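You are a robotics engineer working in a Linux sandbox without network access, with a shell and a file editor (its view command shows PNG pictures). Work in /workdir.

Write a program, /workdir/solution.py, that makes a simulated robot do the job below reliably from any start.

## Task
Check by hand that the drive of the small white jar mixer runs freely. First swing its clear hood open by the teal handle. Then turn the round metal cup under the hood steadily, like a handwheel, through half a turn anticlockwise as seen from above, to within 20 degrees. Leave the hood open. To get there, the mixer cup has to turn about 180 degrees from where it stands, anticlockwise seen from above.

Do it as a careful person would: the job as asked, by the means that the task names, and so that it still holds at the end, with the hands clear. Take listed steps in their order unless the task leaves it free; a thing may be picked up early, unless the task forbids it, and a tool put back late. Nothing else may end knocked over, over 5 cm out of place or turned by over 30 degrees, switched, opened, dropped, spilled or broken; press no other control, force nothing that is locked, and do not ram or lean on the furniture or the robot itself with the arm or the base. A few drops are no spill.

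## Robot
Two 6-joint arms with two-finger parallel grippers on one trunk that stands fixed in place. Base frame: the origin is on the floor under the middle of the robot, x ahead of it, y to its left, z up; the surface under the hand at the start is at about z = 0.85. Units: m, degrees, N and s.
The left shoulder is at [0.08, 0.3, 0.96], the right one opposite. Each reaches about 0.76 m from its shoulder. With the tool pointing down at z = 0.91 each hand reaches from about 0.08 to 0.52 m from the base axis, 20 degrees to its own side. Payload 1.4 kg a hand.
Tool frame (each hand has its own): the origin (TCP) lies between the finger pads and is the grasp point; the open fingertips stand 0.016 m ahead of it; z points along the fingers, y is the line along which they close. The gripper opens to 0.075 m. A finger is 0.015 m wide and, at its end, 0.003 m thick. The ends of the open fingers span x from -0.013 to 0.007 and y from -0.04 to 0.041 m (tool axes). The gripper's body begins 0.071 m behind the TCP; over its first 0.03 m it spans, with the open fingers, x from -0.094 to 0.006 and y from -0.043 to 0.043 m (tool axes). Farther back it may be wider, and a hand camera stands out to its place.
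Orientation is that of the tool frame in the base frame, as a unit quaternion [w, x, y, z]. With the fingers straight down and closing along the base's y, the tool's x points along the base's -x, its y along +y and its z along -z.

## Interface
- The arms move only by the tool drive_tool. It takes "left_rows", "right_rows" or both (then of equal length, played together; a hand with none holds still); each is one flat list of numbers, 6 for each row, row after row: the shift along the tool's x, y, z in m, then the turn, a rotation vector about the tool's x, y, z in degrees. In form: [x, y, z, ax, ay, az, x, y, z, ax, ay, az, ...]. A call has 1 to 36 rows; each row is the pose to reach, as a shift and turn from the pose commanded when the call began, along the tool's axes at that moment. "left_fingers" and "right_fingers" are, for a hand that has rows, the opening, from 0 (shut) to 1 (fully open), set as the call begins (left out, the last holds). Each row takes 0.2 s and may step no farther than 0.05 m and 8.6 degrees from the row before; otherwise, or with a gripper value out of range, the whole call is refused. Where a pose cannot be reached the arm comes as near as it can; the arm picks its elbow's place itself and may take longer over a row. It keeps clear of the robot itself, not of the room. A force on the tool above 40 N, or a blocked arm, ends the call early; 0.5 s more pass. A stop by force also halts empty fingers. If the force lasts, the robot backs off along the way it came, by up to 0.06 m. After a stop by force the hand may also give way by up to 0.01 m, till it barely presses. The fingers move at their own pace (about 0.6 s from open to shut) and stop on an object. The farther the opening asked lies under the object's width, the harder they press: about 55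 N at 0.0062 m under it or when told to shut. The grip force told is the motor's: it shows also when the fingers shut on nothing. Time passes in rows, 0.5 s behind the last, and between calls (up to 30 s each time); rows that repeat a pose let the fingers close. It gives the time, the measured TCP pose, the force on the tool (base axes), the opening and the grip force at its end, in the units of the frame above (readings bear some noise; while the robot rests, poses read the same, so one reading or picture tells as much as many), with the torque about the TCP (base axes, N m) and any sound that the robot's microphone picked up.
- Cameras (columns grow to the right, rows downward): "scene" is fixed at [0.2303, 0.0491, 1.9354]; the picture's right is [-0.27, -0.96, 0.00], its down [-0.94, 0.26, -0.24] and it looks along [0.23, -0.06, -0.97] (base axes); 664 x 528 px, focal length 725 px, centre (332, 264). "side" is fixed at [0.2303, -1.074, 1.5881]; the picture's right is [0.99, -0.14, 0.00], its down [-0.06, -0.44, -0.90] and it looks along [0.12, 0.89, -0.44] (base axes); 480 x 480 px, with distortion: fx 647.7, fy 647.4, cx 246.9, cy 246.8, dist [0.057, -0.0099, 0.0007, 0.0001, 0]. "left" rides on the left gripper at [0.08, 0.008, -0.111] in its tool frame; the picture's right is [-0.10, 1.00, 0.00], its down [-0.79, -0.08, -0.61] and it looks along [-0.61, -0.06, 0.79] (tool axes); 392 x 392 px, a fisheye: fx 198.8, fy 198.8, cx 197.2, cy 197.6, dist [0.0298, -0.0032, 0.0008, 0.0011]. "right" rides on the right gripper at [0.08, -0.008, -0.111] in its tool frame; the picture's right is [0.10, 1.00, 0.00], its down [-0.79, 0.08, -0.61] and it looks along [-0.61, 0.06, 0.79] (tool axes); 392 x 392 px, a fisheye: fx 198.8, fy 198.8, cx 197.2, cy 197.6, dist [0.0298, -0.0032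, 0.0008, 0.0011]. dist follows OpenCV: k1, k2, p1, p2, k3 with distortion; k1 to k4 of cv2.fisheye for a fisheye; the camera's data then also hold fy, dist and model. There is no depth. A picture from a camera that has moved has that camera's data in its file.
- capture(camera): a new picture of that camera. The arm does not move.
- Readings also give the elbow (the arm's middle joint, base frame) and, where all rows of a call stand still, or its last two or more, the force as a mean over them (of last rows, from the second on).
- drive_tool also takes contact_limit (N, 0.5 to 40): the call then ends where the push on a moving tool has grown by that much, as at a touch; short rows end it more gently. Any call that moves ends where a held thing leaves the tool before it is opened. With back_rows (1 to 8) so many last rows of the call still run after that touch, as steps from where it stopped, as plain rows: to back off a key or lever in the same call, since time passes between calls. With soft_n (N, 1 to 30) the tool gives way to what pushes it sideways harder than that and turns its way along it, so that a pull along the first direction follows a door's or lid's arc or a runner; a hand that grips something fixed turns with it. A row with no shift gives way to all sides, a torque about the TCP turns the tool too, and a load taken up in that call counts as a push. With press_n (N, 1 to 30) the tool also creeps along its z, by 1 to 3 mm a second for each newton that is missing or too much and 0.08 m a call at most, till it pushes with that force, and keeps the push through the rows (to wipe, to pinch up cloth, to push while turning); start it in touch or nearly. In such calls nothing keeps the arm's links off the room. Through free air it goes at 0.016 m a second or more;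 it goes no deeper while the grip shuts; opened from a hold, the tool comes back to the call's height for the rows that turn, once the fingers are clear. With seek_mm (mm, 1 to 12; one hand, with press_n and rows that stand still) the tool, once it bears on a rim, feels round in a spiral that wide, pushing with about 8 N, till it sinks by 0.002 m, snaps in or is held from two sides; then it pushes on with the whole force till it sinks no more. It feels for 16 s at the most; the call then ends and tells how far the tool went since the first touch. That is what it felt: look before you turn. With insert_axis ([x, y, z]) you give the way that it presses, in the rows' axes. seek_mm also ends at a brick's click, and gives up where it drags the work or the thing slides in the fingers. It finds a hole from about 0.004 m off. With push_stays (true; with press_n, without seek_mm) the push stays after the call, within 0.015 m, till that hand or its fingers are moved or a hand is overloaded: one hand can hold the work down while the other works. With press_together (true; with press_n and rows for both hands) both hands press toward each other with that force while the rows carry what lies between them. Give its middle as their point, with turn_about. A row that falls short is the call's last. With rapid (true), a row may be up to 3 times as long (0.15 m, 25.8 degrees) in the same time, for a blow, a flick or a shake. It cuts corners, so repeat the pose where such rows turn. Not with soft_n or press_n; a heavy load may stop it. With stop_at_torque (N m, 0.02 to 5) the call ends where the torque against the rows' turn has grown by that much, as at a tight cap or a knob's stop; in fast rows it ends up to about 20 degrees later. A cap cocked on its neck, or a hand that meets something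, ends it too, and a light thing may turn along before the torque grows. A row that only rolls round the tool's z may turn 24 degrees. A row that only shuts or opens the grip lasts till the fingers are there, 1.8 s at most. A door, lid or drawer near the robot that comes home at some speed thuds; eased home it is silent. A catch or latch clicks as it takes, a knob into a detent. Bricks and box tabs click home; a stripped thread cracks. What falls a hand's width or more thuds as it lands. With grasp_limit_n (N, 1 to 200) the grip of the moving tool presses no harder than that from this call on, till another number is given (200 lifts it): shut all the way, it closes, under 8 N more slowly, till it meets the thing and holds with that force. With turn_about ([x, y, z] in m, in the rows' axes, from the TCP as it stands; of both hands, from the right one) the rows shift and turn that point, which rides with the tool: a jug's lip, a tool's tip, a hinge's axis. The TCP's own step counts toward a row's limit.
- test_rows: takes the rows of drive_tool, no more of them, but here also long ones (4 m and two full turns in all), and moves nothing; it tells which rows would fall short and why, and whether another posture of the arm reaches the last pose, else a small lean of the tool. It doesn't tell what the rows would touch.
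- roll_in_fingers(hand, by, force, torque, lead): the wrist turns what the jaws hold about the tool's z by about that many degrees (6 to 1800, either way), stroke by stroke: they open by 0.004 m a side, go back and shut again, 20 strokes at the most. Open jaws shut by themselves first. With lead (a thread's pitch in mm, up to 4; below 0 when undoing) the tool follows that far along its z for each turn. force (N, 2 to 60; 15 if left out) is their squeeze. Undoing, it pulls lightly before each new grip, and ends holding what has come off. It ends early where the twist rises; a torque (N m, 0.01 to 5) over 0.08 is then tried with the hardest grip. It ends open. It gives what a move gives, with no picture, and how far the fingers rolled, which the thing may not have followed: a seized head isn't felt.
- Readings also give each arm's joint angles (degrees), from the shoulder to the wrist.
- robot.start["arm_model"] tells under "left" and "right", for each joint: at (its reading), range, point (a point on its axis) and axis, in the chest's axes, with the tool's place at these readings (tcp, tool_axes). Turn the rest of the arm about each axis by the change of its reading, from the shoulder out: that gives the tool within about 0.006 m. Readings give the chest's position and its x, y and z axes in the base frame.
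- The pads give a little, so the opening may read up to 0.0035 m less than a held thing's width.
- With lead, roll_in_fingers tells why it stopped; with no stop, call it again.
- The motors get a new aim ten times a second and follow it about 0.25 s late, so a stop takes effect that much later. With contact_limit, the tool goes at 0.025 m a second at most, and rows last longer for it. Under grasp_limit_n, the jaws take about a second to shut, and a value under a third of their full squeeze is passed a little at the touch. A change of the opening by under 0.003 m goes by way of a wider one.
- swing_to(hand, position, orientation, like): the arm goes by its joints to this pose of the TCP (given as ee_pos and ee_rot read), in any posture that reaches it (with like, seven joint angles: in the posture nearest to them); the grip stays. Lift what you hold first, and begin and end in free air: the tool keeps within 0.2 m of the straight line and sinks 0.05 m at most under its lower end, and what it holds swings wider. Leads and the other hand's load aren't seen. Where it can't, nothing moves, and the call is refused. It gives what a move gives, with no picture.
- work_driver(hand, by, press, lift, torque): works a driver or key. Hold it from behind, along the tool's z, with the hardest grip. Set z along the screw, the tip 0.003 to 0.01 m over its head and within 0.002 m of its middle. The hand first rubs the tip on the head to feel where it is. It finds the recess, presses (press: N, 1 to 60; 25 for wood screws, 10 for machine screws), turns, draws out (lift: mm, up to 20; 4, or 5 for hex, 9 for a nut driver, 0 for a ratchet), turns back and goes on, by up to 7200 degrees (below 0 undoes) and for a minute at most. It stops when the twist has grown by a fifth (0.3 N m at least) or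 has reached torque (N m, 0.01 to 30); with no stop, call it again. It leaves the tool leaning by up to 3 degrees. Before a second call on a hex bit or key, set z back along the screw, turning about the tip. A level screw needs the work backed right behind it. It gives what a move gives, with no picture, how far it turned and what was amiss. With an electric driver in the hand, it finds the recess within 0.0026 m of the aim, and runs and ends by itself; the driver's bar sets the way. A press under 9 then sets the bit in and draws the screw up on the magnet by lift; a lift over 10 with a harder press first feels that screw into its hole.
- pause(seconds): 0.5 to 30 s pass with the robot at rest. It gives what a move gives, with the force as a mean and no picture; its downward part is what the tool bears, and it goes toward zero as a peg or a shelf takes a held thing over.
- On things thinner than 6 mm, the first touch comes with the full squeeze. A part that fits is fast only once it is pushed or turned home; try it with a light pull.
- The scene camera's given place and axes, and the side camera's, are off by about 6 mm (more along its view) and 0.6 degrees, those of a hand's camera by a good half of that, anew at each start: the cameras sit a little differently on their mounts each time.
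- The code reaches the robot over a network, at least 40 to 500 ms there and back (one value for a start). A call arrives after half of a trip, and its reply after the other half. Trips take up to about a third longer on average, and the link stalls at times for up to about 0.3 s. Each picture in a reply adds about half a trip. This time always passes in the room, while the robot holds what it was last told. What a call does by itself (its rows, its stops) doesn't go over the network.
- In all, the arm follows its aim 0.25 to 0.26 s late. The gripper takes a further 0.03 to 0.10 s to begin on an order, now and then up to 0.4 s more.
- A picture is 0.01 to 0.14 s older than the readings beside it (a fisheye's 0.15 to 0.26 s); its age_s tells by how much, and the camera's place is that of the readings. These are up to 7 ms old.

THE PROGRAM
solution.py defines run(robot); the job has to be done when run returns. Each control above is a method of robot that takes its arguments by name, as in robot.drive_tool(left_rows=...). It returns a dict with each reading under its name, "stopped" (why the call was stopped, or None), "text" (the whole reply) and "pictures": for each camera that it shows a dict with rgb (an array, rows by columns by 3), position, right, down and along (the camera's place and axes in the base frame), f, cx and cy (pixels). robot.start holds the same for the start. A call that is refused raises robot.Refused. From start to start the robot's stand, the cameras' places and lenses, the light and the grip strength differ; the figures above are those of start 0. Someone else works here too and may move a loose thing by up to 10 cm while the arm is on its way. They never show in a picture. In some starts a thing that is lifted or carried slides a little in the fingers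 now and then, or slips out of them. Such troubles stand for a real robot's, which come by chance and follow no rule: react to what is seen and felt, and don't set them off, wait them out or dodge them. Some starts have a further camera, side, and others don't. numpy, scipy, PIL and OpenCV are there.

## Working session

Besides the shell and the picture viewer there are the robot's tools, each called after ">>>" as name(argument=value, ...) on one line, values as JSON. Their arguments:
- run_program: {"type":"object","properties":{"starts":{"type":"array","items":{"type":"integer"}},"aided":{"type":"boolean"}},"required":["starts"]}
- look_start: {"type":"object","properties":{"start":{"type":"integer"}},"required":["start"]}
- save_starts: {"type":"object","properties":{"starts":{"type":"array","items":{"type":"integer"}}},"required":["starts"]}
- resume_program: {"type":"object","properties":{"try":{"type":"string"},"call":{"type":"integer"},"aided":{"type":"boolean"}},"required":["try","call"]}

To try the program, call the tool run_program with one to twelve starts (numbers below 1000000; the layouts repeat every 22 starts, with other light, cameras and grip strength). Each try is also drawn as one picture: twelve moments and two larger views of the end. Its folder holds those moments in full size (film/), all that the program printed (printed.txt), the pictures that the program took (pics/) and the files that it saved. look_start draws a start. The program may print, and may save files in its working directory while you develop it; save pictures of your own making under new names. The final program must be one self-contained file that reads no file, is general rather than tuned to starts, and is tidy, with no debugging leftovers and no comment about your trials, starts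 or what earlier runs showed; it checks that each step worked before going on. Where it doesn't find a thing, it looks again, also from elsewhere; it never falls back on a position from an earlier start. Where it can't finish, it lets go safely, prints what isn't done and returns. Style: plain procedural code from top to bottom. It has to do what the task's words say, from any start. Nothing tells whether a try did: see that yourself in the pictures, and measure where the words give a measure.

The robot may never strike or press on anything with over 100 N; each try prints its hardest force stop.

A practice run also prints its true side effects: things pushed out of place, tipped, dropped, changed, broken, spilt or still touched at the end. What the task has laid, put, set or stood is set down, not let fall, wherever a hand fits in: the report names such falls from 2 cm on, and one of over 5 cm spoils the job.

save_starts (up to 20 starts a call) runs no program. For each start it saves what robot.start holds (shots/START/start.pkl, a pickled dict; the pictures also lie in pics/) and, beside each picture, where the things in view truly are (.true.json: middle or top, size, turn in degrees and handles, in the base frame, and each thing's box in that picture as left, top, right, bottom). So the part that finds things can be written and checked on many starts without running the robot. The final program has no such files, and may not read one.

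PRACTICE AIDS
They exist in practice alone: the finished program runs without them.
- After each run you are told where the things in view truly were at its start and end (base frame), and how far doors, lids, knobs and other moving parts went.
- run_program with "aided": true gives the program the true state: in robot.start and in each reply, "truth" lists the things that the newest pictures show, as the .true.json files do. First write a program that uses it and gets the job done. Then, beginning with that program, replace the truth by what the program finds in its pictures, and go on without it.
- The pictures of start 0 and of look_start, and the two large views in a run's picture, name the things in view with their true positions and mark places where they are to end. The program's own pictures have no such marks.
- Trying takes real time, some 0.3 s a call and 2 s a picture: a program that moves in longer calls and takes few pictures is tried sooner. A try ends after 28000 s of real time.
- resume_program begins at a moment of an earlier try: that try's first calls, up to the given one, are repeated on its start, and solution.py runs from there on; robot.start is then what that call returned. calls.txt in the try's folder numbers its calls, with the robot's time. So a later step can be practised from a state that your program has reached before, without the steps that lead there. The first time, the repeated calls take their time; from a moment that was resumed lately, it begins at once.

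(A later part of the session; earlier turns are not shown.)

View /workdir/runs/008_start202/film.png

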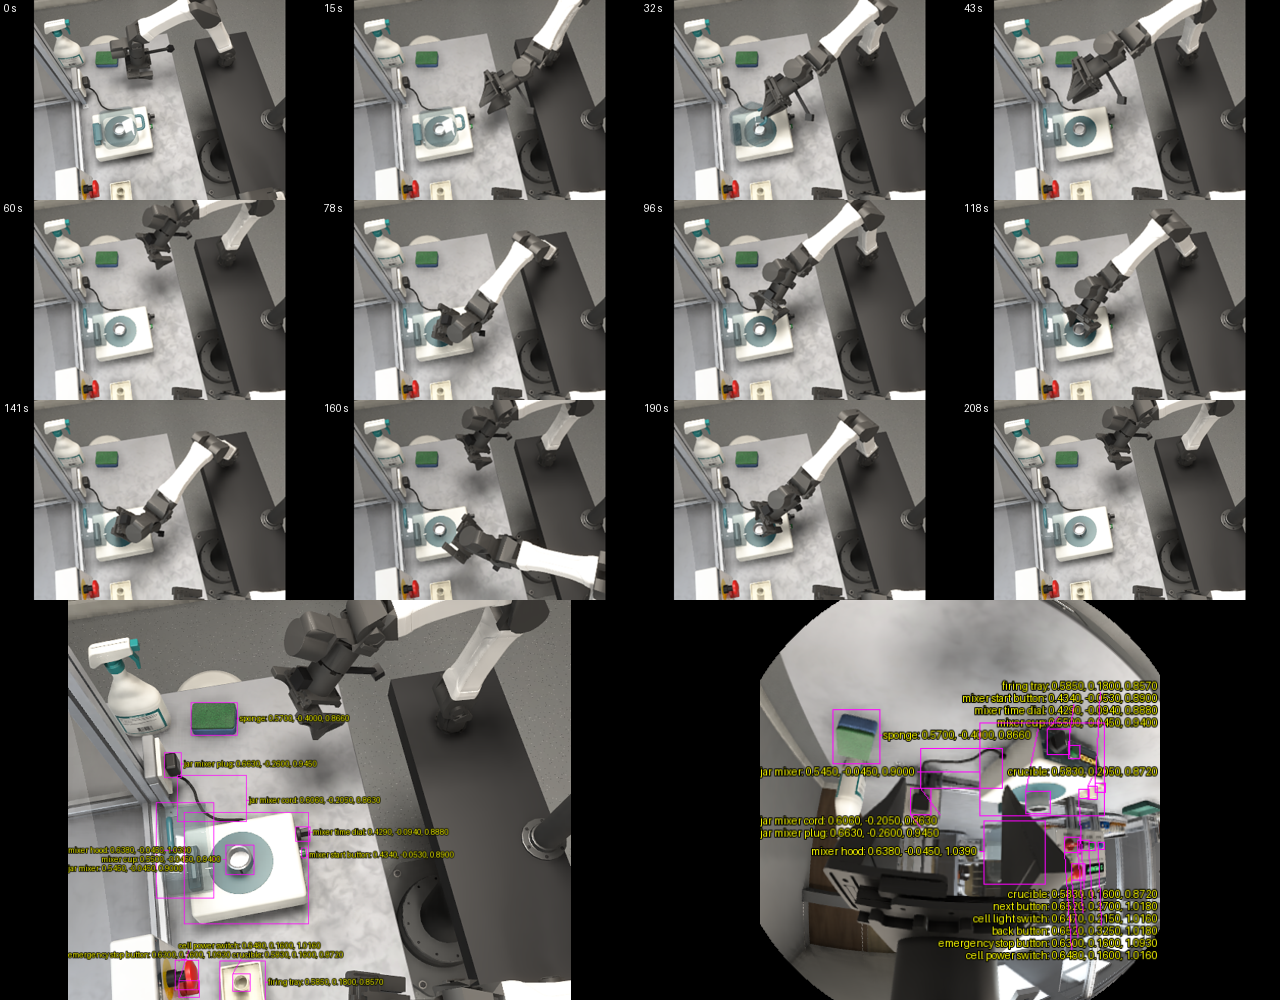

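>>> run_program(starts=[40417,77123,123458,250001,318277,466690,512345,600013,734562,888881,901234,999331])

```text
start 40417: the program ran to its end; ended at 178 s after 84 calls; force stops 0; side effects: none; picture: runs/009_start40417/film.png
truly, at the start (base frame, m): mixer hood middle [0.55, 0.055, 0.977], turned to -0.0 degrees (shut 0.0, open 80.0); mixer cup middle [0.55, 0.055, 0.94], turned to -0.0 degrees (shut 0.0, open 360.0); sponge middle [0.57, -0.3, 0.866]; crucible middle [0.583, 0.305, 0.872], turned -90.0 degrees; crucible middle [0.583, 0.26, 0.872], turned -53.0 degrees; firing tray middle [0.585, 0.28, 0.857], turned -92.0 degrees; mixer start button middle [0.434, 0.047, 0.89], slid to -0.0 (shut 0.0, open 0.004); cell light switch middle [0.647, 0.315, 1.016], turned to 90.0 degrees (shut 0.0, open 90.0); cell power switch middle [0.648, 0.26, 1.016], turned to 90.0 degrees (shut 0.0, open 90.0); jar mixer middle [0.545, 0.055, 0.9], turned -90.0 degrees; jar mixer cord middle [0.606, -0.105, 0.863]; mixer time dial middle [0.429, 0.006, 0.888], turned to 0.0 degrees (shut 0.0, open 90.0); next button middle [0.652, 0.37, 1.018], slid to -0.0 (shut 0.0, open 0.004); jar mixer plug middle [0.663, -0.16, 0.945], turned -90.0 degrees; back button middle [0.652, 0.425, 1.018], slid to -0.0 (shut 0.0, open 0.004); emergency stop button middle [0.63, 0.26, 1.093], slid to 0.0 (shut 0.0, open 0.008)
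truly, at the end (base frame, m): mixer hood middle [0.639, 0.055, 1.039], turned to 79.3 degrees (shut 0.0, open 80.0); mixer cup middle [0.55, 0.055, 0.94], turned to 183.9 degrees (shut 0.0, open 360.0); crucible middle [0.583, 0.26, 0.872], turned -53.0 degrees; sponge middle [0.57, -0.3, 0.866]; crucible middle [0.583, 0.305, 0.872], turned -90.0 degrees; mixer start button middle [0.434, 0.047, 0.89], slid to -0.0 (shut 0.0, open 0.004); firing tray middle [0.585, 0.28, 0.857], turned -92.0 degrees; emergency stop button middle [0.63, 0.26, 1.093], slid to 0.0 (shut 0.0, open 0.008); cell power switch middle [0.648, 0.26, 1.016], turned to 90.0 degrees (shut 0.0, open 90.0); cell light switch middle [0.647, 0.315, 1.016], turned to 90.0 degrees (shut 0.0, open 90.0); next button middle [0.652, 0.37, 1.018], slid to -0.0 (shut 0.0, open 0.004); mixer time dial middle [0.429, 0.006, 0.888], turned to 0.0 degrees (shut 0.0, open 90.0); jar mixer middle [0.545, 0.055, 0.9], turned -90.0 degrees; jar mixer plug middle [0.663, -0.16, 0.945], turned -90.0 degrees; cleaner spray bottle trigger middle [0.678, -0.322, 1.075], turned to -0.0 degrees (shut 0.0, open 20.0); back button middle [0.652, 0.425, 1.018], slid to -0.0 (shut 0.0, open 0.004)
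truly, parts that move: mixer hood turns from 0 (shut) to 80 (open) degrees: -0 at the start, -0 to 79.3 on the way, 79.3 at the end; mixer cup turns from 0 (shut) to 360 (open) degrees: -0 at the start, -0 to 183.9 on the way, 183.9 at the end; mixer start button slides from 0 (shut) to 4 (open) mm: -0 at the start, -0 to -0 on the way, -0 at the end; cell light switch turns from 0 (shut) to 90 (open) degrees: 90 at the start, 90 to 90 on the way, 90 at the end; cell power switch turns from 0 (shut) to 90 (open) degrees: 90 at the start, 90 to 90 on the way, 90 at the end; mixer time dial turns from 0 (shut) to 90 (open) degrees: 0 at the start, 0 to 0 on the way, 0 at the end; next button slides from 0 (shut) to 4 (open) mm: -0 at the start, -0 to -0 on the way, -0 at the end; back button slides from 0 (shut) to 4 (open) mm: -0 at the start, -0 to -0 on the way, -0 at the end
The hood is open.
The cup has turned by 183 of 180 degrees.

start 77123: the program ran to its end; ended at 170 s after 85 calls; force stops 0; side effects: none; picture: runs/009_start77123/film.png
truly, at the start (base frame, m): mixer hood middle [0.55, -0.045, 0.977], turned to -0.0 degrees (shut 0.0, open 80.0); mixer cup middle [0.55, -0.045, 0.94], turned to -0.0 degrees (shut 0.0, open 360.0); sponge middle [0.57, -0.4, 0.866]; mixer time dial middle [0.429, -0.094, 0.888], turned to 0.0 degrees (shut 0.0, open 90.0); crucible middle [0.583, 0.205, 0.872], turned -90.0 degrees; firing tray middle [0.585, 0.18, 0.857], turned -92.0 degrees; jar mixer cord middle [0.606, -0.205, 0.863]; crucible middle [0.583, 0.16, 0.872], turned -53.0 degrees; mixer start button middle [0.434, -0.053, 0.89], slid to -0.0 (shut 0.0, open 0.004); jar mixer plug middle [0.663, -0.26, 0.945], turned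 -90.0 degrees; back button middle [0.652, 0.325, 1.018], slid to -0.0 (shut 0.0, open 0.004); next button middle [0.652, 0.27, 1.018], slid to -0.0 (shut 0.0, open 0.004); cell light switch middle [0.647, 0.215, 1.016], turned to 90.0 degrees (shut 0.0, open 90.0); jar mixer middle [0.545, -0.045, 0.9], turned -90.0 degrees; cell power switch middle [0.648, 0.16, 1.016], turned to 90.0 degrees (shut 0.0, open 90.0); emergency stop button middle [0.63, 0.16, 1.093], slid to 0.0 (shut 0.0, open 0.008)
truly, at the end (base frame, m): mixer hood middle [0.639, -0.045, 1.039], turned to 79.7 degrees (shut 0.0, open 80.0); mixer cup middle [0.55, -0.045, 0.94], turned to 175.3 degrees (shut 0.0, open 360.0); mixer time dial middle [0.429, -0.094, 0.888], turned to 0.0 degrees (shut 0.0, open 90.0); mixer start button middle [0.434, -0.053, 0.89], slid to -0.0 (shut 0.0, open 0.004); crucible middle [0.583, 0.205, 0.872], turned -90.0 degrees; crucible middle [0.583, 0.16, 0.872], turned -53.0 degrees; next button middle [0.652, 0.27, 1.018], slid to -0.0 (shut 0.0, open 0.004); cell light switch middle [0.647, 0.215, 1.016], turned to 90.0 degrees (shut 0.0, open 90.0); firing tray middle [0.585, 0.18, 0.857], turned -92.0 degrees; back button middle [0.652, 0.325, 1.018], slid to -0.0 (shut 0.0, open 0.004); sponge middle [0.57, -0.4, 0.866]; emergency stop button middle [0.63, 0.16, 1.093], slid to 0.0 (shut 0.0, open 0.008); jar mixer cord middle [0.606, -0.205, 0.863]; jar mixer plug middle [0.663, -0.26, 0.945], turned -90.0 degrees; cell power switch middle [0.648, 0.16, 1.016], turned to 90.0 degrees (shut 0.0, open 90.0); jar mixer middle [0.545, -0.045, 0.9], turned -90.0 degrees
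truly, parts that move: mixer hood turns from 0 (shut) to 80 (open) degrees: -0 at the start, -0 to 79.7 on the way, 79.7 at the end; mixer cup turns from 0 (shut) to 360 (open) degrees: -0 at the start, -0.3 to 175.3 on the way, 175.3 at the end; mixer time dial turns from 0 (shut) to 90 (open) degrees: 0 at the start, 0 to 0 on the way, 0 at the end; mixer start button slides from 0 (shut) to 4 (open) mm: -0 at the start, -0 to -0 on the way, -0 at the end; back button slides from 0 (shut) to 4 (open) mm: -0 at the start, -0 to -0 on the way, -0 at the end; next button slides from 0 (shut) to 4 (open) mm: -0 at the start, -0 to -0 on the way, -0 at the end; cell light switch turns from 0 (shut) to 90 (open) degrees: 90 at the start, 90 to 90 on the way, 90 at the end; cell power switch turns from 0 (shut) to 90 (open) degrees: 90 at the start, 90 to 90 on the way, 90 at the end
The hood is open.
The cup has turned by 173 of 180 degrees.

start 123458: the program ran to its end; ended at 165 s after 94 calls; force stops 0; side effects: none; picture: runs/009_start123458/film.png
truly, at the start (base frame, m): mixer hood middle [0.55, 0.005, 0.977], turned to -0.0 degrees (shut 0.0, open 80.0); mixer cup middle [0.55, 0.005, 0.94], turned to -0.0 degrees (shut 0.0, open 360.0); sponge middle [0.57, -0.35, 0.866]; crucible middle [0.583, 0.255, 0.872], turned -90.0 degrees; firing tray middle [0.585, 0.23, 0.857], turned -92.0 degrees; crucible middle [0.583, 0.21, 0.872], turned -53.0 degrees; jar mixer cord middle [0.606, -0.155, 0.863]; mixer time dial middle [0.429, -0.044, 0.888], turned to 0.0 degrees (shut 0.0, open 90.0); jar mixer plug middle [0.663, -0.21, 0.945], turned -90.0 degrees; back button middle [0.652, 0.375, 1.018], slid to -0.0 (shut 0.0, open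 0.004); cell power switch middle [0.648, 0.21, 1.016], turned to 90.0 degrees (shut 0.0, open 90.0); mixer start button middle [0.434, -0.003, 0.89], slid to -0.0 (shut 0.0, open 0.004); emergency stop button middle [0.63, 0.21, 1.093], slid to 0.0 (shut 0.0, open 0.008); jar mixer middle [0.545, 0.005, 0.9], turned -90.0 degrees; cleaner spray bottle middle [0.715, -0.372, 0.985], turned 0.0 degrees; cleaner spray bottle trigger middle [0.678, -0.372, 1.075], turned to -0.0 degrees (shut 0.0, open 20.0)
truly, at the end (base frame, m): mixer hood middle [0.639, 0.005, 1.039], turned to 79.8 degrees (shut 0.0, open 80.0); mixer cup middle [0.55, 0.005, 0.94], turned to 174.9 degrees (shut 0.0, open 360.0); crucible middle [0.583, 0.255, 0.872], turned -90.0 degrees; crucible middle [0.583, 0.21, 0.872], turned -53.0 degrees; sponge middle [0.57, -0.35, 0.866]; mixer time dial middle [0.429, -0.044, 0.888], turned to 0.0 degrees (shut 0.0, open 90.0); firing tray middle [0.585, 0.23, 0.857], turned -92.0 degrees; cell light switch middle [0.647, 0.265, 1.016], turned to 90.0 degrees (shut 0.0, open 90.0); emergency stop button middle [0.63, 0.21, 1.093], slid to 0.0 (shut 0.0, open 0.008); cell power switch middle [0.648, 0.21, 1.016], turned to 90.0 degrees (shut 0.0, open 90.0); next button middle [0.652, 0.32, 1.018], slid to -0.0 (shut 0.0, open 0.004); jar mixer plug middle [0.663, -0.21, 0.945], turned -90.0 degrees; back button middle [0.652, 0.375, 1.018], slid to -0.0 (shut 0.0, open 0.004); mixer start button middle [0.434, -0.003, 0.89], slid to -0.0 (shut 0.0, open 0.004); jar mixer cord middle [0.606, -0.155, 0.863]; cleaner spray bottle trigger middle [0.678, -0.372, 1.075], turned to -0.0 degrees (shut 0.0, open 20.0)
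truly, parts that move: mixer hood turns from 0 (shut) to 80 (open) degrees: -0 at the start, -0 to 79.8 on the way, 79.8 at the end; mixer cup turns from 0 (shut) to 360 (open) degrees: -0 at the start, -0.7 to 174.9 on the way, 174.9 at the end; mixer time dial turns from 0 (shut) to 90 (open) degrees: 0 at the start, 0 to 0 on the way, 0 at the end; back button slides from 0 (shut) to 4 (open) mm: -0 at the start, -0 to -0 on the way, -0 at the end; cell power switch turns from 0 (shut) to 90 (open) degrees: 90 at the start, 90 to 90 on the way, 90 at the end; mixer start button slides from 0 (shut) to 4 (open) mm: -0 at the start, -0 to -0 on the way, -0 at the end; emergency stop button slides from 0 (shut) to 8 (open) mm: 0 at the start, 0 to 0 on the way, 0 at the end; cleaner spray bottle trigger turns from 0 (shut) to 20 (open) degrees: -0 at the start, -0 to -0 on the way, -0 at the end
The hood is open.
The cup has turned by 175 of 180 degrees.

start 250001: the program ran to its end; ended at 173 s after 94 calls; force stops 0; side effects: none; picture: runs/009_start250001/film.png
truly, at the start (base frame, m): mixer hood middle [0.55, 0.005, 0.977], turned to -0.0 degrees (shut 0.0, open 80.0); mixer cup middle [0.55, 0.005, 0.94], turned to -0.0 degrees (shut 0.0, open 360.0); sponge middle [0.57, -0.35, 0.866]; crucible middle [0.583, 0.255, 0.872], turned -90.0 degrees; firing tray middle [0.585, 0.23, 0.857], turned -92.0 degrees; crucible middle [0.583, 0.21, 0.872], turned -53.0 degrees; jar mixer cord middle [0.606, -0.155, 0.863]; mixer time dial middle [0.429, -0.044, 0.888], turned to 0.0 degrees (shut 0.0, open 90.0); jar mixer plug middle [0.663, -0.21, 0.945], turned -90.0 degrees; cell light switch middle [0.647, 0.265, 1.016], turned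 to 90.0 degrees (shut 0.0, open 90.0); next button middle [0.652, 0.32, 1.018], slid to -0.0 (shut 0.0, open 0.004); back button middle [0.652, 0.375, 1.018], slid to -0.0 (shut 0.0, open 0.004); cell power switch middle [0.648, 0.21, 1.016], turned to 90.0 degrees (shut 0.0, open 90.0); mixer start button middle [0.434, -0.003, 0.89], slid to -0.0 (shut 0.0, open 0.004); emergency stop button middle [0.63, 0.21, 1.093], slid to 0.0 (shut 0.0, open 0.008); jar mixer middle [0.545, 0.005, 0.9], turned -90.0 degrees
truly, at the end (base frame, m): mixer hood middle [0.639, 0.005, 1.039], turned to 79.8 degrees (shut 0.0, open 80.0); mixer cup middle [0.55, 0.005, 0.94], turned to 175.4 degrees (shut 0.0, open 360.0); crucible middle [0.583, 0.255, 0.872], turned -90.0 degrees; sponge middle [0.57, -0.35, 0.866]; crucible middle [0.583, 0.21, 0.872], turned -53.0 degrees; mixer time dial middle [0.429, -0.044, 0.888], turned to 0.0 degrees (shut 0.0, open 90.0); firing tray middle [0.585, 0.23, 0.857], turned -92.0 degrees; cell light switch middle [0.647, 0.265, 1.016], turned to 90.0 degrees (shut 0.0, open 90.0); emergency stop button middle [0.63, 0.21, 1.093], slid to 0.0 (shut 0.0, open 0.008); cell power switch middle [0.648, 0.21, 1.016], turned to 90.0 degrees (shut 0.0, open 90.0); next button middle [0.652, 0.32, 1.018], slid to -0.0 (shut 0.0, open 0.004); jar mixer plug middle [0.663, -0.21, 0.945], turned -90.0 degrees; back button middle [0.652, 0.375, 1.018], slid to -0.0 (shut 0.0, open 0.004); jar mixer cord middle [0.606, -0.155, 0.863]; mixer start button middle [0.434, -0.003, 0.89], slid to -0.0 (shut 0.0, open 0.004); cleaner spray bottle trigger middle [0.678, -0.372, 1.075], turned to -0.0 degrees (shut 0.0, open 20.0)
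truly, parts that move: mixer hood turns from 0 (shut) to 80 (open) degrees: -0 at the start, -0 to 79.8 on the way, 79.8 at the end; mixer cup turns from 0 (shut) to 360 (open) degrees: -0 at the start, -0.4 to 175.4 on the way, 175.4 at the end; mixer time dial turns from 0 (shut) to 90 (open) degrees: 0 at the start, 0 to 0 on the way, 0 at the end; cell light switch turns from 0 (shut) to 90 (open) degrees: 90 at the start, 90 to 90 on the way, 90 at the end; next button slides from 0 (shut) to 4 (open) mm: -0 at the start, -0 to -0 on the way, -0 at the end; back button slides from 0 (shut) to 4 (open) mm: -0 at the start, -0 to -0 on the way, -0 at the end; cell power switch turns from 0 (shut) to 90 (open) degrees: 90 at the start, 90 to 90 on the way, 90 at the end; mixer start button slides from 0 (shut) to 4 (open) mm: -0 at the start, -0 to -0 on the way, -0 at the end
The hood is open.
The cup has turned by 175 of 180 degrees.

start 318277: the program ran to its end; ended at 157 s after 90 calls; force stops 0; side effects: none; picture: runs/009_start318277/film.png
truly, at the start (base frame, m): mixer hood middle [0.55, 0.055, 0.977], turned to -0.0 degrees (shut 0.0, open 80.0); mixer cup middle [0.55, 0.055, 0.94], turned to -0.0 degrees (shut 0.0, open 360.0); sponge middle [0.57, -0.3, 0.866]; crucible middle [0.583, 0.305, 0.872], turned -90.0 degrees; crucible middle [0.583, 0.26, 0.872], turned -53.0 degrees; firing tray middle [0.585, 0.28, 0.857], turned -92.0 degrees; mixer start button middle [0.434, 0.047, 0.89], slid to -0.0 (shut 0.0, open 0.004); cell light switch middle [0.647, 0.315, 1.016], turned to 90.0 degrees (shut 0.0, open 90.0); cell power switch middle [0.648, 0.26, 1.016], turned to 90.0 degrees (shut 0.0, open 90.0); jar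 mixer cord middle [0.606, -0.105, 0.863]; jar mixer middle [0.545, 0.055, 0.9], turned -90.0 degrees; next button middle [0.652, 0.37, 1.018], slid to -0.0 (shut 0.0, open 0.004); mixer time dial middle [0.429, 0.006, 0.888], turned to 0.0 degrees (shut 0.0, open 90.0); jar mixer plug middle [0.663, -0.16, 0.945], turned -90.0 degrees; back button middle [0.652, 0.425, 1.018], slid to -0.0 (shut 0.0, open 0.004); emergency stop button middle [0.63, 0.26, 1.093], slid to 0.0 (shut 0.0, open 0.008)
truly, at the end (base frame, m): mixer hood middle [0.64, 0.055, 1.039], turned to 80.0 degrees (shut 0.0, open 80.0); mixer cup middle [0.55, 0.055, 0.94], turned to 183.7 degrees (shut 0.0, open 360.0); crucible middle [0.583, 0.26, 0.872], turned -53.0 degrees; sponge middle [0.57, -0.3, 0.866]; crucible middle [0.583, 0.305, 0.872], turned -90.0 degrees; mixer start button middle [0.434, 0.047, 0.89], slid to -0.0 (shut 0.0, open 0.004); firing tray middle [0.585, 0.28, 0.857], turned -92.0 degrees; emergency stop button middle [0.63, 0.26, 1.093], slid to 0.0 (shut 0.0, open 0.008); cell power switch middle [0.648, 0.26, 1.016], turned to 90.0 degrees (shut 0.0, open 90.0); cell light switch middle [0.647, 0.315, 1.016], turned to 90.0 degrees (shut 0.0, open 90.0); next button middle [0.652, 0.37, 1.018], slid to -0.0 (shut 0.0, open 0.004); mixer time dial middle [0.429, 0.006, 0.888], turned to 0.0 degrees (shut 0.0, open 90.0); jar mixer middle [0.545, 0.055, 0.9], turned -90.0 degrees; jar mixer plug middle [0.663, -0.16, 0.945], turned -90.0 degrees; cleaner spray bottle trigger middle [0.678, -0.322, 1.075], turned to -0.0 degrees (shut 0.0, open 20.0); jar mixer cord middle [0.606, -0.105, 0.863]
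truly, parts that move: mixer hood turns from 0 (shut) to 80 (open) degrees: -0 at the start, -0 to 80 on the way, 80 at the end; mixer cup turns from 0 (shut) to 360 (open) degrees: -0 at the start, -0 to 183.7 on the way, 183.7 at the end; mixer start button slides from 0 (shut) to 4 (open) mm: -0 at the start, -0 to -0 on the way, -0 at the end; cell light switch turns from 0 (shut) to 90 (open) degrees: 90 at the start, 90 to 90 on the way, 90 at the end; cell power switch turns from 0 (shut) to 90 (open) degrees: 90 at the start, 90 to 90 on the way, 90 at the end; next button slides from 0 (shut) to 4 (open) mm: -0 at the start, -0 to -0 on the way, -0 at the end; mixer time dial turns from 0 (shut) to 90 (open) degrees: 0 at the start, 0 to 0 on the way, 0 at the end; back button slides from 0 (shut) to 4 (open) mm: -0 at the start, -0 to -0 on the way, -0 at the end
The hood is open.
The cup has turned by 182 of 180 degrees.

start 466690: the program ran to its end; ended at 177 s after 87 calls; force stops 0; side effects: none; picture: runs/009_start466690/film.png
truly, at the start (base frame, m): mixer hood middle [0.55, -0.045, 0.977], turned to -0.0 degrees (shut 0.0, open 80.0); mixer cup middle [0.55, -0.045, 0.94], turned to -0.0 degrees (shut 0.0, open 360.0); sponge middle [0.57, -0.4, 0.866]; crucible middle [0.583, 0.205, 0.872], turned -90.0 degrees; mixer time dial middle [0.429, -0.094, 0.888], turned to 0.0 degrees (shut 0.0, open 90.0); firing tray middle [0.585, 0.18, 0.857], turned -92.0 degrees; jar mixer cord middle [0.606, -0.205, 0.863]; crucible middle [0.583, 0.16, 0.872], turned -53.0 degrees; mixer start button middle [0.434, -0.053, 0.89], slid to -0.0 (shut 0.0, open 0.004); jar mixer plug middle [0.663, -0.26, 0.945], turned -90.0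 degrees; back button middle [0.652, 0.325, 1.018], slid to -0.0 (shut 0.0, open 0.004); next button middle [0.652, 0.27, 1.018], slid to -0.0 (shut 0.0, open 0.004); cell light switch middle [0.647, 0.215, 1.016], turned to 90.0 degrees (shut 0.0, open 90.0); jar mixer middle [0.545, -0.045, 0.9], turned -90.0 degrees; cell power switch middle [0.648, 0.16, 1.016], turned to 90.0 degrees (shut 0.0, open 90.0); emergency stop button middle [0.63, 0.16, 1.093], slid to 0.0 (shut 0.0, open 0.008)
truly, at the end (base frame, m): mixer hood middle [0.64, -0.045, 1.039], turned to 80.0 degrees (shut 0.0, open 80.0); mixer cup middle [0.55, -0.045, 0.94], turned to 176.0 degrees (shut 0.0, open 360.0); mixer time dial middle [0.429, -0.094, 0.888], turned to 0.0 degrees (shut 0.0, open 90.0); crucible middle [0.583, 0.205, 0.872], turned -90.0 degrees; mixer start button middle [0.434, -0.053, 0.89], slid to -0.0 (shut 0.0, open 0.004); crucible middle [0.583, 0.16, 0.872], turned -53.0 degrees; next button middle [0.652, 0.27, 1.018], slid to -0.0 (shut 0.0, open 0.004); cell light switch middle [0.647, 0.215, 1.016], turned to 90.0 degrees (shut 0.0, open 90.0); firing tray middle [0.585, 0.18, 0.857], turned -92.0 degrees; sponge middle [0.57, -0.4, 0.866]; back button middle [0.652, 0.325, 1.018], slid to -0.0 (shut 0.0, open 0.004); emergency stop button middle [0.63, 0.16, 1.093], slid to 0.0 (shut 0.0, open 0.008); jar mixer cord middle [0.606, -0.205, 0.863]; jar mixer plug middle [0.663, -0.26, 0.945], turned -90.0 degrees; cell power switch middle [0.648, 0.16, 1.016], turned to 90.0 degrees (shut 0.0, open 90.0); jar mixer middle [0.545, -0.045, 0.9], turned -90.0 degrees
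truly, parts that move: mixer hood turns from 0 (shut) to 80 (open) degrees: -0 at the start, -0 to 80 on the way, 80 at the end; mixer cup turns from 0 (shut) to 360 (open) degrees: -0 at the start, -1.8 to 176 on the way, 176 at the end; mixer time dial turns from 0 (shut) to 90 (open) degrees: 0 at the start, 0 to 0 on the way, 0 at the end; mixer start button slides from 0 (shut) to 4 (open) mm: -0 at the start, -0 to -0 on the way, -0 at the end; back button slides from 0 (shut) to 4 (open) mm: -0 at the start, -0 to -0 on the way, -0 at the end; next button slides from 0 (shut) to 4 (open) mm: -0 at the start, -0 to -0 on the way, -0 at the end; cell light switch turns from 0 (shut) to 90 (open) degrees: 90 at the start, 90 to 90 on the way, 90 at the end; cell power switch turns from 0 (shut) to 90 (open) degrees: 90 at the start, 90 to 90 on the way, 90 at the end
The hood is open.
The cup has turned by 174 of 180 degrees.

start 512345: the program ran to its end; ended at 159 s after 82 calls; force stops 0; side effects: none; picture: runs/009_start512345/film.png
truly, at the start (base frame, m): mixer hood middle [0.55, -0.045, 0.977], turned to -0.0 degrees (shut 0.0, open 80.0); mixer cup middle [0.55, -0.045, 0.94], turned to -0.0 degrees (shut 0.0, open 360.0); sponge middle [0.57, -0.4, 0.866]; mixer time dial middle [0.429, -0.094, 0.888], turned to 0.0 degrees (shut 0.0, open 90.0); crucible middle [0.583, 0.205, 0.872], turned -90.0 degrees; firing tray middle [0.585, 0.18, 0.857], turned -92.0 degrees; jar mixer cord middle [0.606, -0.205, 0.863]; crucible middle [0.583, 0.16, 0.872], turned -53.0 degrees; mixer start button middle [0.434, -0.053, 0.89], slid to -0.0 (shut 0.0, open 0.004); jar mixer plug middle [0.663, -0.26, 0.945], turned -90.0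 degrees; back button middle [0.652, 0.325, 1.018], slid to -0.0 (shut 0.0, open 0.004); next button middle [0.652, 0.27, 1.018], slid to -0.0 (shut 0.0, open 0.004); cell light switch middle [0.647, 0.215, 1.016], turned to 90.0 degrees (shut 0.0, open 90.0); jar mixer middle [0.545, -0.045, 0.9], turned -90.0 degrees; cell power switch middle [0.648, 0.16, 1.016], turned to 90.0 degrees (shut 0.0, open 90.0); emergency stop button middle [0.63, 0.16, 1.093], slid to 0.0 (shut 0.0, open 0.008)
truly, at the end (base frame, m): mixer hood middle [0.639, -0.045, 1.039], turned to 79.8 degrees (shut 0.0, open 80.0); mixer cup middle [0.55, -0.045, 0.94], turned to 175.3 degrees (shut 0.0, open 360.0); mixer time dial middle [0.429, -0.094, 0.888], turned to 0.0 degrees (shut 0.0, open 90.0); mixer start button middle [0.434, -0.053, 0.89], slid to -0.0 (shut 0.0, open 0.004); crucible middle [0.583, 0.205, 0.872], turned -90.0 degrees; sponge middle [0.57, -0.4, 0.866]; next button middle [0.652, 0.27, 1.018], slid to -0.0 (shut 0.0, open 0.004); cell light switch middle [0.647, 0.215, 1.016], turned to 90.0 degrees (shut 0.0, open 90.0); crucible middle [0.583, 0.16, 0.872], turned -53.0 degrees; back button middle [0.652, 0.325, 1.018], slid to -0.0 (shut 0.0, open 0.004); jar mixer cord middle [0.606, -0.205, 0.863]; firing tray middle [0.585, 0.18, 0.857], turned -92.0 degrees; emergency stop button middle [0.63, 0.16, 1.093], slid to 0.0 (shut 0.0, open 0.008); jar mixer plug middle [0.663, -0.26, 0.945], turned -90.0 degrees; cell power switch middle [0.648, 0.16, 1.016], turned to 90.0 degrees (shut 0.0, open 90.0); jar mixer middle [0.545, -0.045, 0.9], turned -90.0 degrees
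truly, parts that move: mixer hood turns from 0 (shut) to 80 (open) degrees: -0 at the start, -0 to 79.8 on the way, 79.8 at the end; mixer cup turns from 0 (shut) to 360 (open) degrees: -0 at the start, -0.4 to 175.3 on the way, 175.3 at the end; mixer time dial turns from 0 (shut) to 90 (open) degrees: 0 at the start, 0 to 0 on the way, 0 at the end; mixer start button slides from 0 (shut) to 4 (open) mm: -0 at the start, -0 to -0 on the way, -0 at the end; back button slides from 0 (shut) to 4 (open) mm: -0 at the start, -0 to -0 on the way, -0 at the end; next button slides from 0 (shut) to 4 (open) mm: -0 at the start, -0 to -0 on the way, -0 at the end; cell light switch turns from 0 (shut) to 90 (open) degrees: 90 at the start, 90 to 90 on the way, 90 at the end; cell power switch turns from 0 (shut) to 90 (open) degrees: 90 at the start, 90 to 90 on the way, 90 at the end
The hood is open.
The cup has turned by 174 of 180 degrees.

start 600013: the program ran to its end; ended at 202 s after 90 calls; force stops 0; side effects: none; picture: runs/009_start600013/film.png
truly, at the start (base frame, m): mixer hood middle [0.55, -0.045, 0.977], turned to -0.0 degrees (shut 0.0, open 80.0); mixer cup middle [0.55, -0.045, 0.94], turned to -0.0 degrees (shut 0.0, open 360.0); sponge middle [0.57, -0.4, 0.866]; mixer time dial middle [0.429, -0.094, 0.888], turned to 0.0 degrees (shut 0.0, open 90.0); crucible middle [0.583, 0.205, 0.872], turned -90.0 degrees; firing tray middle [0.585, 0.18, 0.857], turned -92.0 degrees; jar mixer cord middle [0.606, -0.205, 0.863]; crucible middle [0.583, 0.16, 0.872], turned -53.0 degrees; mixer start button middle [0.434, -0.053, 0.89], slid to -0.0 (shut 0.0, open 0.004); jar mixer plug middle [0.663, -0.26, 0.945], turned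 -90.0 degrees; back button middle [0.652, 0.325, 1.018], slid to -0.0 (shut 0.0, open 0.004); next button middle [0.652, 0.27, 1.018], slid to -0.0 (shut 0.0, open 0.004); cell light switch middle [0.647, 0.215, 1.016], turned to 90.0 degrees (shut 0.0, open 90.0); jar mixer middle [0.545, -0.045, 0.9], turned -90.0 degrees; cell power switch middle [0.648, 0.16, 1.016], turned to 90.0 degrees (shut 0.0, open 90.0); second right cabinet drawer middle [0.537, -0.17, 0.603], slid to 0.0 (shut 0.0, open 0.455)
truly, at the end (base frame, m): mixer hood middle [0.639, -0.045, 1.039], turned to 79.5 degrees (shut 0.0, open 80.0); mixer cup middle [0.55, -0.045, 0.94], turned to 175.8 degrees (shut 0.0, open 360.0); mixer time dial middle [0.429, -0.094, 0.888], turned to 0.0 degrees (shut 0.0, open 90.0); mixer start button middle [0.434, -0.053, 0.89], slid to -0.0 (shut 0.0, open 0.004); crucible middle [0.583, 0.205, 0.872], turned -90.0 degrees; next button middle [0.652, 0.27, 1.018], slid to -0.0 (shut 0.0, open 0.004); cell light switch middle [0.647, 0.215, 1.016], turned to 90.0 degrees (shut 0.0, open 90.0); crucible middle [0.583, 0.16, 0.872], turned -53.0 degrees; sponge middle [0.57, -0.4, 0.866]; firing tray middle [0.585, 0.18, 0.857], turned -92.0 degrees; back button middle [0.652, 0.325, 1.018], slid to -0.0 (shut 0.0, open 0.004); emergency stop button middle [0.63, 0.16, 1.093], slid to 0.0 (shut 0.0, open 0.008); jar mixer cord middle [0.606, -0.205, 0.863]; jar mixer plug middle [0.663, -0.26, 0.945], turned -90.0 degrees; cell power switch middle [0.648, 0.16, 1.016], turned to 90.0 degrees (shut 0.0, open 90.0); jar mixer middle [0.545, -0.045, 0.9], turned -90.0 degrees
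truly, parts that move: mixer hood turns from 0 (shut) to 80 (open) degrees: -0 at the start, -0 to 79.5 on the way, 79.5 at the end; mixer cup turns from 0 (shut) to 360 (open) degrees: -0 at the start, -0.1 to 175.8 on the way, 175.8 at the end; mixer time dial turns from 0 (shut) to 90 (open) degrees: 0 at the start, 0 to 0 on the way, 0 at the end; mixer start button slides from 0 (shut) to 4 (open) mm: -0 at the start, -0 to -0 on the way, -0 at the end; back button slides from 0 (shut) to 4 (open) mm: -0 at the start, -0 to -0 on the way, -0 at the end; next button slides from 0 (shut) to 4 (open) mm: -0 at the start, -0 to -0 on the way, -0 at the end; cell light switch turns from 0 (shut) to 90 (open) degrees: 90 at the start, 90 to 90 on the way, 90 at the end; cell power switch turns from 0 (shut) to 90 (open) degrees: 90 at the start, 90 to 90 on the way, 90 at the end
The hood is open.
The cup has turned by 174 of 180 degrees.

start 734562: the program ran to its end; ended at 166 s after 93 calls; force stops 0; side effects: none; picture: runs/009_start734562/film.png
truly, at the start (base frame, m): mixer hood middle [0.55, -0.045, 0.977], turned to -0.0 degrees (shut 0.0, open 80.0); mixer cup middle [0.55, -0.045, 0.94], turned to -0.0 degrees (shut 0.0, open 360.0); sponge middle [0.57, -0.4, 0.866]; crucible middle [0.583, 0.205, 0.872], turned -90.0 degrees; mixer time dial middle [0.429, -0.094, 0.888], turned to 0.0 degrees (shut 0.0, open 90.0); firing tray middle [0.585, 0.18, 0.857], turned -92.0 degrees; jar mixer cord middle [0.606, -0.205, 0.863]; crucible middle [0.583, 0.16, 0.872], turned -53.0 degrees; mixer start button middle [0.434, -0.053, 0.89], slid to -0.0 (shut 0.0, open 0.004); jar mixer plug middle [0.663, -0.26, 0.945], turned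 -90.0 degrees; back button middle [0.652, 0.325, 1.018], slid to -0.0 (shut 0.0, open 0.004); next button middle [0.652, 0.27, 1.018], slid to -0.0 (shut 0.0, open 0.004); cell light switch middle [0.647, 0.215, 1.016], turned to 90.0 degrees (shut 0.0, open 90.0); jar mixer middle [0.545, -0.045, 0.9], turned -90.0 degrees; cell power switch middle [0.648, 0.16, 1.016], turned to 90.0 degrees (shut 0.0, open 90.0); emergency stop button middle [0.63, 0.16, 1.093], slid to 0.0 (shut 0.0, open 0.008)
truly, at the end (base frame, m): mixer hood middle [0.639, -0.045, 1.039], turned to 79.5 degrees (shut 0.0, open 80.0); mixer cup middle [0.55, -0.045, 0.94], turned to 175.6 degrees (shut 0.0, open 360.0); mixer time dial middle [0.429, -0.094, 0.888], turned to 0.0 degrees (shut 0.0, open 90.0); mixer start button middle [0.434, -0.053, 0.89], slid to -0.0 (shut 0.0, open 0.004); crucible middle [0.583, 0.205, 0.872], turned -90.0 degrees; crucible middle [0.583, 0.16, 0.872], turned -53.0 degrees; next button middle [0.652, 0.27, 1.018], slid to -0.0 (shut 0.0, open 0.004); cell light switch middle [0.647, 0.215, 1.016], turned to 90.0 degrees (shut 0.0, open 90.0); firing tray middle [0.585, 0.18, 0.857], turned -92.0 degrees; sponge middle [0.57, -0.4, 0.866]; back button middle [0.652, 0.325, 1.018], slid to -0.0 (shut 0.0, open 0.004); jar mixer cord middle [0.606, -0.205, 0.863]; emergency stop button middle [0.63, 0.16, 1.093], slid to 0.0 (shut 0.0, open 0.008); jar mixer plug middle [0.663, -0.26, 0.945], turned -90.0 degrees; cell power switch middle [0.648, 0.16, 1.016], turned to 90.0 degrees (shut 0.0, open 90.0); jar mixer middle [0.545, -0.045, 0.9], turned -90.0 degrees
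truly, parts that move: mixer hood turns from 0 (shut) to 80 (open) degrees: -0 at the start, -0 to 79.5 on the way, 79.5 at the end; mixer cup turns from 0 (shut) to 360 (open) degrees: -0 at the start, -0.3 to 175.6 on the way, 175.6 at the end; mixer time dial turns from 0 (shut) to 90 (open) degrees: 0 at the start, 0 to 0 on the way, 0 at the end; mixer start button slides from 0 (shut) to 4 (open) mm: -0 at the start, -0 to -0 on the way, -0 at the end; back button slides from 0 (shut) to 4 (open) mm: -0 at the start, -0 to -0 on the way, -0 at the end; next button slides from 0 (shut) to 4 (open) mm: -0 at the start, -0 to -0 on the way, -0 at the end; cell light switch turns from 0 (shut) to 90 (open) degrees: 90 at the start, 90 to 90 on the way, 90 at the end; cell power switch turns from 0 (shut) to 90 (open) degrees: 90 at the start, 90 to 90 on the way, 90 at the end
The hood is open.
The cup has turned by 176 of 180 degrees.

start 888881: the program ran to its end; ended at 177 s after 87 calls; force stops 0; side effects: none; picture: runs/009_start888881/film.png
truly, at the start (base frame, m): mixer hood middle [0.55, 0.005, 0.977], turned to -0.0 degrees (shut 0.0, open 80.0); mixer cup middle [0.55, 0.005, 0.94], turned to -0.0 degrees (shut 0.0, open 360.0); sponge middle [0.57, -0.35, 0.866]; crucible middle [0.583, 0.255, 0.872], turned -90.0 degrees; firing tray middle [0.585, 0.23, 0.857], turned -92.0 degrees; crucible middle [0.583, 0.21, 0.872], turned -53.0 degrees; jar mixer cord middle [0.606, -0.155, 0.863]; mixer time dial middle [0.429, -0.044, 0.888], turned to 0.0 degrees (shut 0.0, open 90.0); jar mixer plug middle [0.663, -0.21, 0.945], turned -90.0 degrees; cell light switch middle [0.647, 0.265, 1.016], turned to 90.0 degrees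 (shut 0.0, open 90.0); next button middle [0.652, 0.32, 1.018], slid to -0.0 (shut 0.0, open 0.004); cell power switch middle [0.648, 0.21, 1.016], turned to 90.0 degrees (shut 0.0, open 90.0); back button middle [0.652, 0.375, 1.018], slid to -0.0 (shut 0.0, open 0.004); mixer start button middle [0.434, -0.003, 0.89], slid to -0.0 (shut 0.0, open 0.004); emergency stop button middle [0.63, 0.21, 1.093], slid to 0.0 (shut 0.0, open 0.008); jar mixer middle [0.545, 0.005, 0.9], turned -90.0 degrees
truly, at the end (base frame, m): mixer hood middle [0.639, 0.005, 1.039], turned to 79.7 degrees (shut 0.0, open 80.0); mixer cup middle [0.55, 0.005, 0.94], turned to 183.3 degrees (shut 0.0, open 360.0); crucible middle [0.583, 0.255, 0.872], turned -90.0 degrees; sponge middle [0.57, -0.35, 0.866]; crucible middle [0.583, 0.21, 0.872], turned -53.0 degrees; firing tray middle [0.585, 0.23, 0.857], turned -92.0 degrees; mixer time dial middle [0.429, -0.044, 0.888], turned to 0.0 degrees (shut 0.0, open 90.0); cell light switch middle [0.647, 0.265, 1.016], turned to 90.0 degrees (shut 0.0, open 90.0); emergency stop button middle [0.63, 0.21, 1.093], slid to 0.0 (shut 0.0, open 0.008); cell power switch middle [0.648, 0.21, 1.016], turned to 90.0 degrees (shut 0.0, open 90.0); next button middle [0.652, 0.32, 1.018], slid to -0.0 (shut 0.0, open 0.004); jar mixer plug middle [0.663, -0.21, 0.945], turned -90.0 degrees; back button middle [0.652, 0.375, 1.018], slid to -0.0 (shut 0.0, open 0.004); jar mixer cord middle [0.606, -0.155, 0.863]; mixer start button middle [0.434, -0.003, 0.89], slid to -0.0 (shut 0.0, open 0.004); cleaner spray bottle trigger middle [0.678, -0.372, 1.075], turned to -0.0 degrees (shut 0.0, open 20.0)
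truly, parts that move: mixer hood turns from 0 (shut) to 80 (open) degrees: -0 at the start, -0 to 79.7 on the way, 79.7 at the end; mixer cup turns from 0 (shut) to 360 (open) degrees: -0 at the start, -0 to 183.3 on the way, 183.3 at the end; mixer time dial turns from 0 (shut) to 90 (open) degrees: 0 at the start, 0 to 0 on the way, 0 at the end; cell light switch turns from 0 (shut) to 90 (open) degrees: 90 at the start, 90 to 90 on the way, 90 at the end; next button slides from 0 (shut) to 4 (open) mm: -0 at the start, -0 to -0 on the way, -0 at the end; cell power switch turns from 0 (shut) to 90 (open) degrees: 90 at the start, 90 to 90 on the way, 90 at the end; back button slides from 0 (shut) to 4 (open) mm: -0 at the start, -0 to -0 on the way, -0 at the end; mixer start button slides from 0 (shut) to 4 (open) mm: -0 at the start, -0 to -0 on the way, -0 at the end
The hood is open.
The cup has turned by 182 of 180 degrees.

start 901234: the program ran to its end; ended at 169 s after 89 calls; force stops 0; side effects: none; picture: runs/009_start901234/film.png
truly, at the start (base frame, m): mixer hood middle [0.55, -0.045, 0.977], turned to -0.0 degrees (shut 0.0, open 80.0); mixer cup middle [0.55, -0.045, 0.94], turned to -0.0 degrees (shut 0.0, open 360.0); sponge middle [0.57, -0.4, 0.866]; mixer time dial middle [0.429, -0.094, 0.888], turned to 0.0 degrees (shut 0.0, open 90.0); crucible middle [0.583, 0.205, 0.872], turned -90.0 degrees; firing tray middle [0.585, 0.18, 0.857], turned -92.0 degrees; jar mixer cord middle [0.606, -0.205, 0.863]; crucible middle [0.583, 0.16, 0.872], turned -53.0 degrees; mixer start button middle [0.434, -0.053, 0.89], slid to -0.0 (shut 0.0, open 0.004); jar mixer plug middle [0.663, -0.26, 0.945], turned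 -90.0 degrees; back button middle [0.652, 0.325, 1.018], slid to -0.0 (shut 0.0, open 0.004); next button middle [0.652, 0.27, 1.018], slid to -0.0 (shut 0.0, open 0.004); cell light switch middle [0.647, 0.215, 1.016], turned to 90.0 degrees (shut 0.0, open 90.0); jar mixer middle [0.545, -0.045, 0.9], turned -90.0 degrees; cell power switch middle [0.648, 0.16, 1.016], turned to 90.0 degrees (shut 0.0, open 90.0); emergency stop button middle [0.63, 0.16, 1.093], slid to 0.0 (shut 0.0, open 0.008)
truly, at the end (base frame, m): mixer hood middle [0.639, -0.045, 1.039], turned to 79.7 degrees (shut 0.0, open 80.0); mixer cup middle [0.55, -0.045, 0.94], turned to 175.6 degrees (shut 0.0, open 360.0); mixer time dial middle [0.429, -0.094, 0.888], turned to 0.0 degrees (shut 0.0, open 90.0); mixer start button middle [0.434, -0.053, 0.89], slid to -0.0 (shut 0.0, open 0.004); crucible middle [0.583, 0.205, 0.872], turned -90.0 degrees; crucible middle [0.583, 0.16, 0.872], turned -53.0 degrees; next button middle [0.652, 0.27, 1.018], slid to -0.0 (shut 0.0, open 0.004); cell light switch middle [0.647, 0.215, 1.016], turned to 90.0 degrees (shut 0.0, open 90.0); firing tray middle [0.585, 0.18, 0.857], turned -92.0 degrees; sponge middle [0.57, -0.4, 0.866]; back button middle [0.652, 0.325, 1.018], slid to -0.0 (shut 0.0, open 0.004); jar mixer cord middle [0.606, -0.205, 0.863]; emergency stop button middle [0.63, 0.16, 1.093], slid to 0.0 (shut 0.0, open 0.008); jar mixer plug middle [0.663, -0.26, 0.945], turned -90.0 degrees; cell power switch middle [0.648, 0.16, 1.016], turned to 90.0 degrees (shut 0.0, open 90.0); jar mixer middle [0.545, -0.045, 0.9], turned -90.0 degrees
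truly, parts that move: mixer hood turns from 0 (shut) to 80 (open) degrees: -0 at the start, -0 to 79.7 on the way, 79.7 at the end; mixer cup turns from 0 (shut) to 360 (open) degrees: -0 at the start, -0.5 to 175.6 on the way, 175.6 at the end; mixer time dial turns from 0 (shut) to 90 (open) degrees: 0 at the start, 0 to 0 on the way, 0 at the end; mixer start button slides from 0 (shut) to 4 (open) mm: -0 at the start, -0 to -0 on the way, -0 at the end; back button slides from 0 (shut) to 4 (open) mm: -0 at the start, -0 to -0 on the way, -0 at the end; next button slides from 0 (shut) to 4 (open) mm: -0 at the start, -0 to -0 on the way, -0 at the end; cell light switch turns from 0 (shut) to 90 (open) degrees: 90 at the start, 90 to 90 on the way, 90 at the end; cell power switch turns from 0 (shut) to 90 (open) degrees: 90 at the start, 90 to 90 on the way, 90 at the end
The hood is open.
The cup has turned by 173 of 180 degrees.

start 999331: the program ran to its end; ended at 162 s after 85 calls; force stops 0; side effects: none; picture: runs/009_start999331/film.png
truly, at the start (base frame, m): mixer hood middle [0.55, 0.055, 0.977], turned to -0.0 degrees (shut 0.0, open 80.0); mixer cup middle [0.55, 0.055, 0.94], turned to -0.0 degrees (shut 0.0, open 360.0); sponge middle [0.57, -0.3, 0.866]; crucible middle [0.583, 0.305, 0.872], turned -90.0 degrees; crucible middle [0.583, 0.26, 0.872], turned -53.0 degrees; firing tray middle [0.585, 0.28, 0.857], turned -92.0 degrees; mixer start button middle [0.434, 0.047, 0.89], slid to -0.0 (shut 0.0, open 0.004); cell light switch middle [0.647, 0.315, 1.016], turned to 90.0 degrees (shut 0.0, open 90.0); cell power switch middle [0.648, 0.26, 1.016], turned to 90.0 degrees (shut 0.0, open 90.0); jar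 mixer middle [0.545, 0.055, 0.9], turned -90.0 degrees; jar mixer cord middle [0.606, -0.105, 0.863]; next button middle [0.652, 0.37, 1.018], slid to -0.0 (shut 0.0, open 0.004); mixer time dial middle [0.429, 0.006, 0.888], turned to 0.0 degrees (shut 0.0, open 90.0); jar mixer plug middle [0.663, -0.16, 0.945], turned -90.0 degrees; back button middle [0.652, 0.425, 1.018], slid to -0.0 (shut 0.0, open 0.004); emergency stop button middle [0.63, 0.26, 1.093], slid to 0.0 (shut 0.0, open 0.008)
truly, at the end (base frame, m): mixer hood middle [0.639, 0.055, 1.039], turned to 79.5 degrees (shut 0.0, open 80.0); mixer cup middle [0.55, 0.055, 0.94], turned to 183.5 degrees (shut 0.0, open 360.0); sponge middle [0.57, -0.3, 0.866]; crucible middle [0.583, 0.26, 0.872], turned -53.0 degrees; crucible middle [0.583, 0.305, 0.872], turned -90.0 degrees; mixer start button middle [0.434, 0.047, 0.89], slid to -0.0 (shut 0.0, open 0.004); firing tray middle [0.585, 0.28, 0.857], turned -92.0 degrees; emergency stop button middle [0.63, 0.26, 1.093], slid to 0.0 (shut 0.0, open 0.008); cell power switch middle [0.648, 0.26, 1.016], turned to 90.0 degrees (shut 0.0, open 90.0); cell light switch middle [0.647, 0.315, 1.016], turned to 90.0 degrees (shut 0.0, open 90.0); next button middle [0.652, 0.37, 1.018], slid to -0.0 (shut 0.0, open 0.004); mixer time dial middle [0.429, 0.006, 0.888], turned to 0.0 degrees (shut 0.0, open 90.0); jar mixer middle [0.545, 0.055, 0.9], turned -90.0 degrees; jar mixer plug middle [0.663, -0.16, 0.945], turned -90.0 degrees; jar mixer cord middle [0.606, -0.105, 0.863]; cleaner spray bottle middle [0.715, -0.322, 0.985], turned 0.0 degrees
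truly, parts that move: mixer hood turns from 0 (shut) to 80 (open) degrees: -0 at the start, -0 to 79.5 on the way, 79.5 at the end; mixer cup turns from 0 (shut) to 360 (open) degrees: -0 at the start, -0 to 183.5 on the way, 183.5 at the end; mixer start button slides from 0 (shut) to 4 (open) mm: -0 at the start, -0 to -0 on the way, -0 at the end; cell light switch turns from 0 (shut) to 90 (open) degrees: 90 at the start, 90 to 90 on the way, 90 at the end; cell power switch turns from 0 (shut) to 90 (open) degrees: 90 at the start, 90 to 90 on the way, 90 at the end; next button slides from 0 (shut) to 4 (open) mm: -0 at the start, -0 to -0 on the way, -0 at the end; mixer time dial turns from 0 (shut) to 90 (open) degrees: 0 at the start, 0 to 0 on the way, 0 at the end; back button slides from 0 (shut) to 4 (open) mm: -0 at the start, -0 to -0 on the way, -0 at the end
The hood is open.
The cup has turned by 183 of 180 degrees.
```

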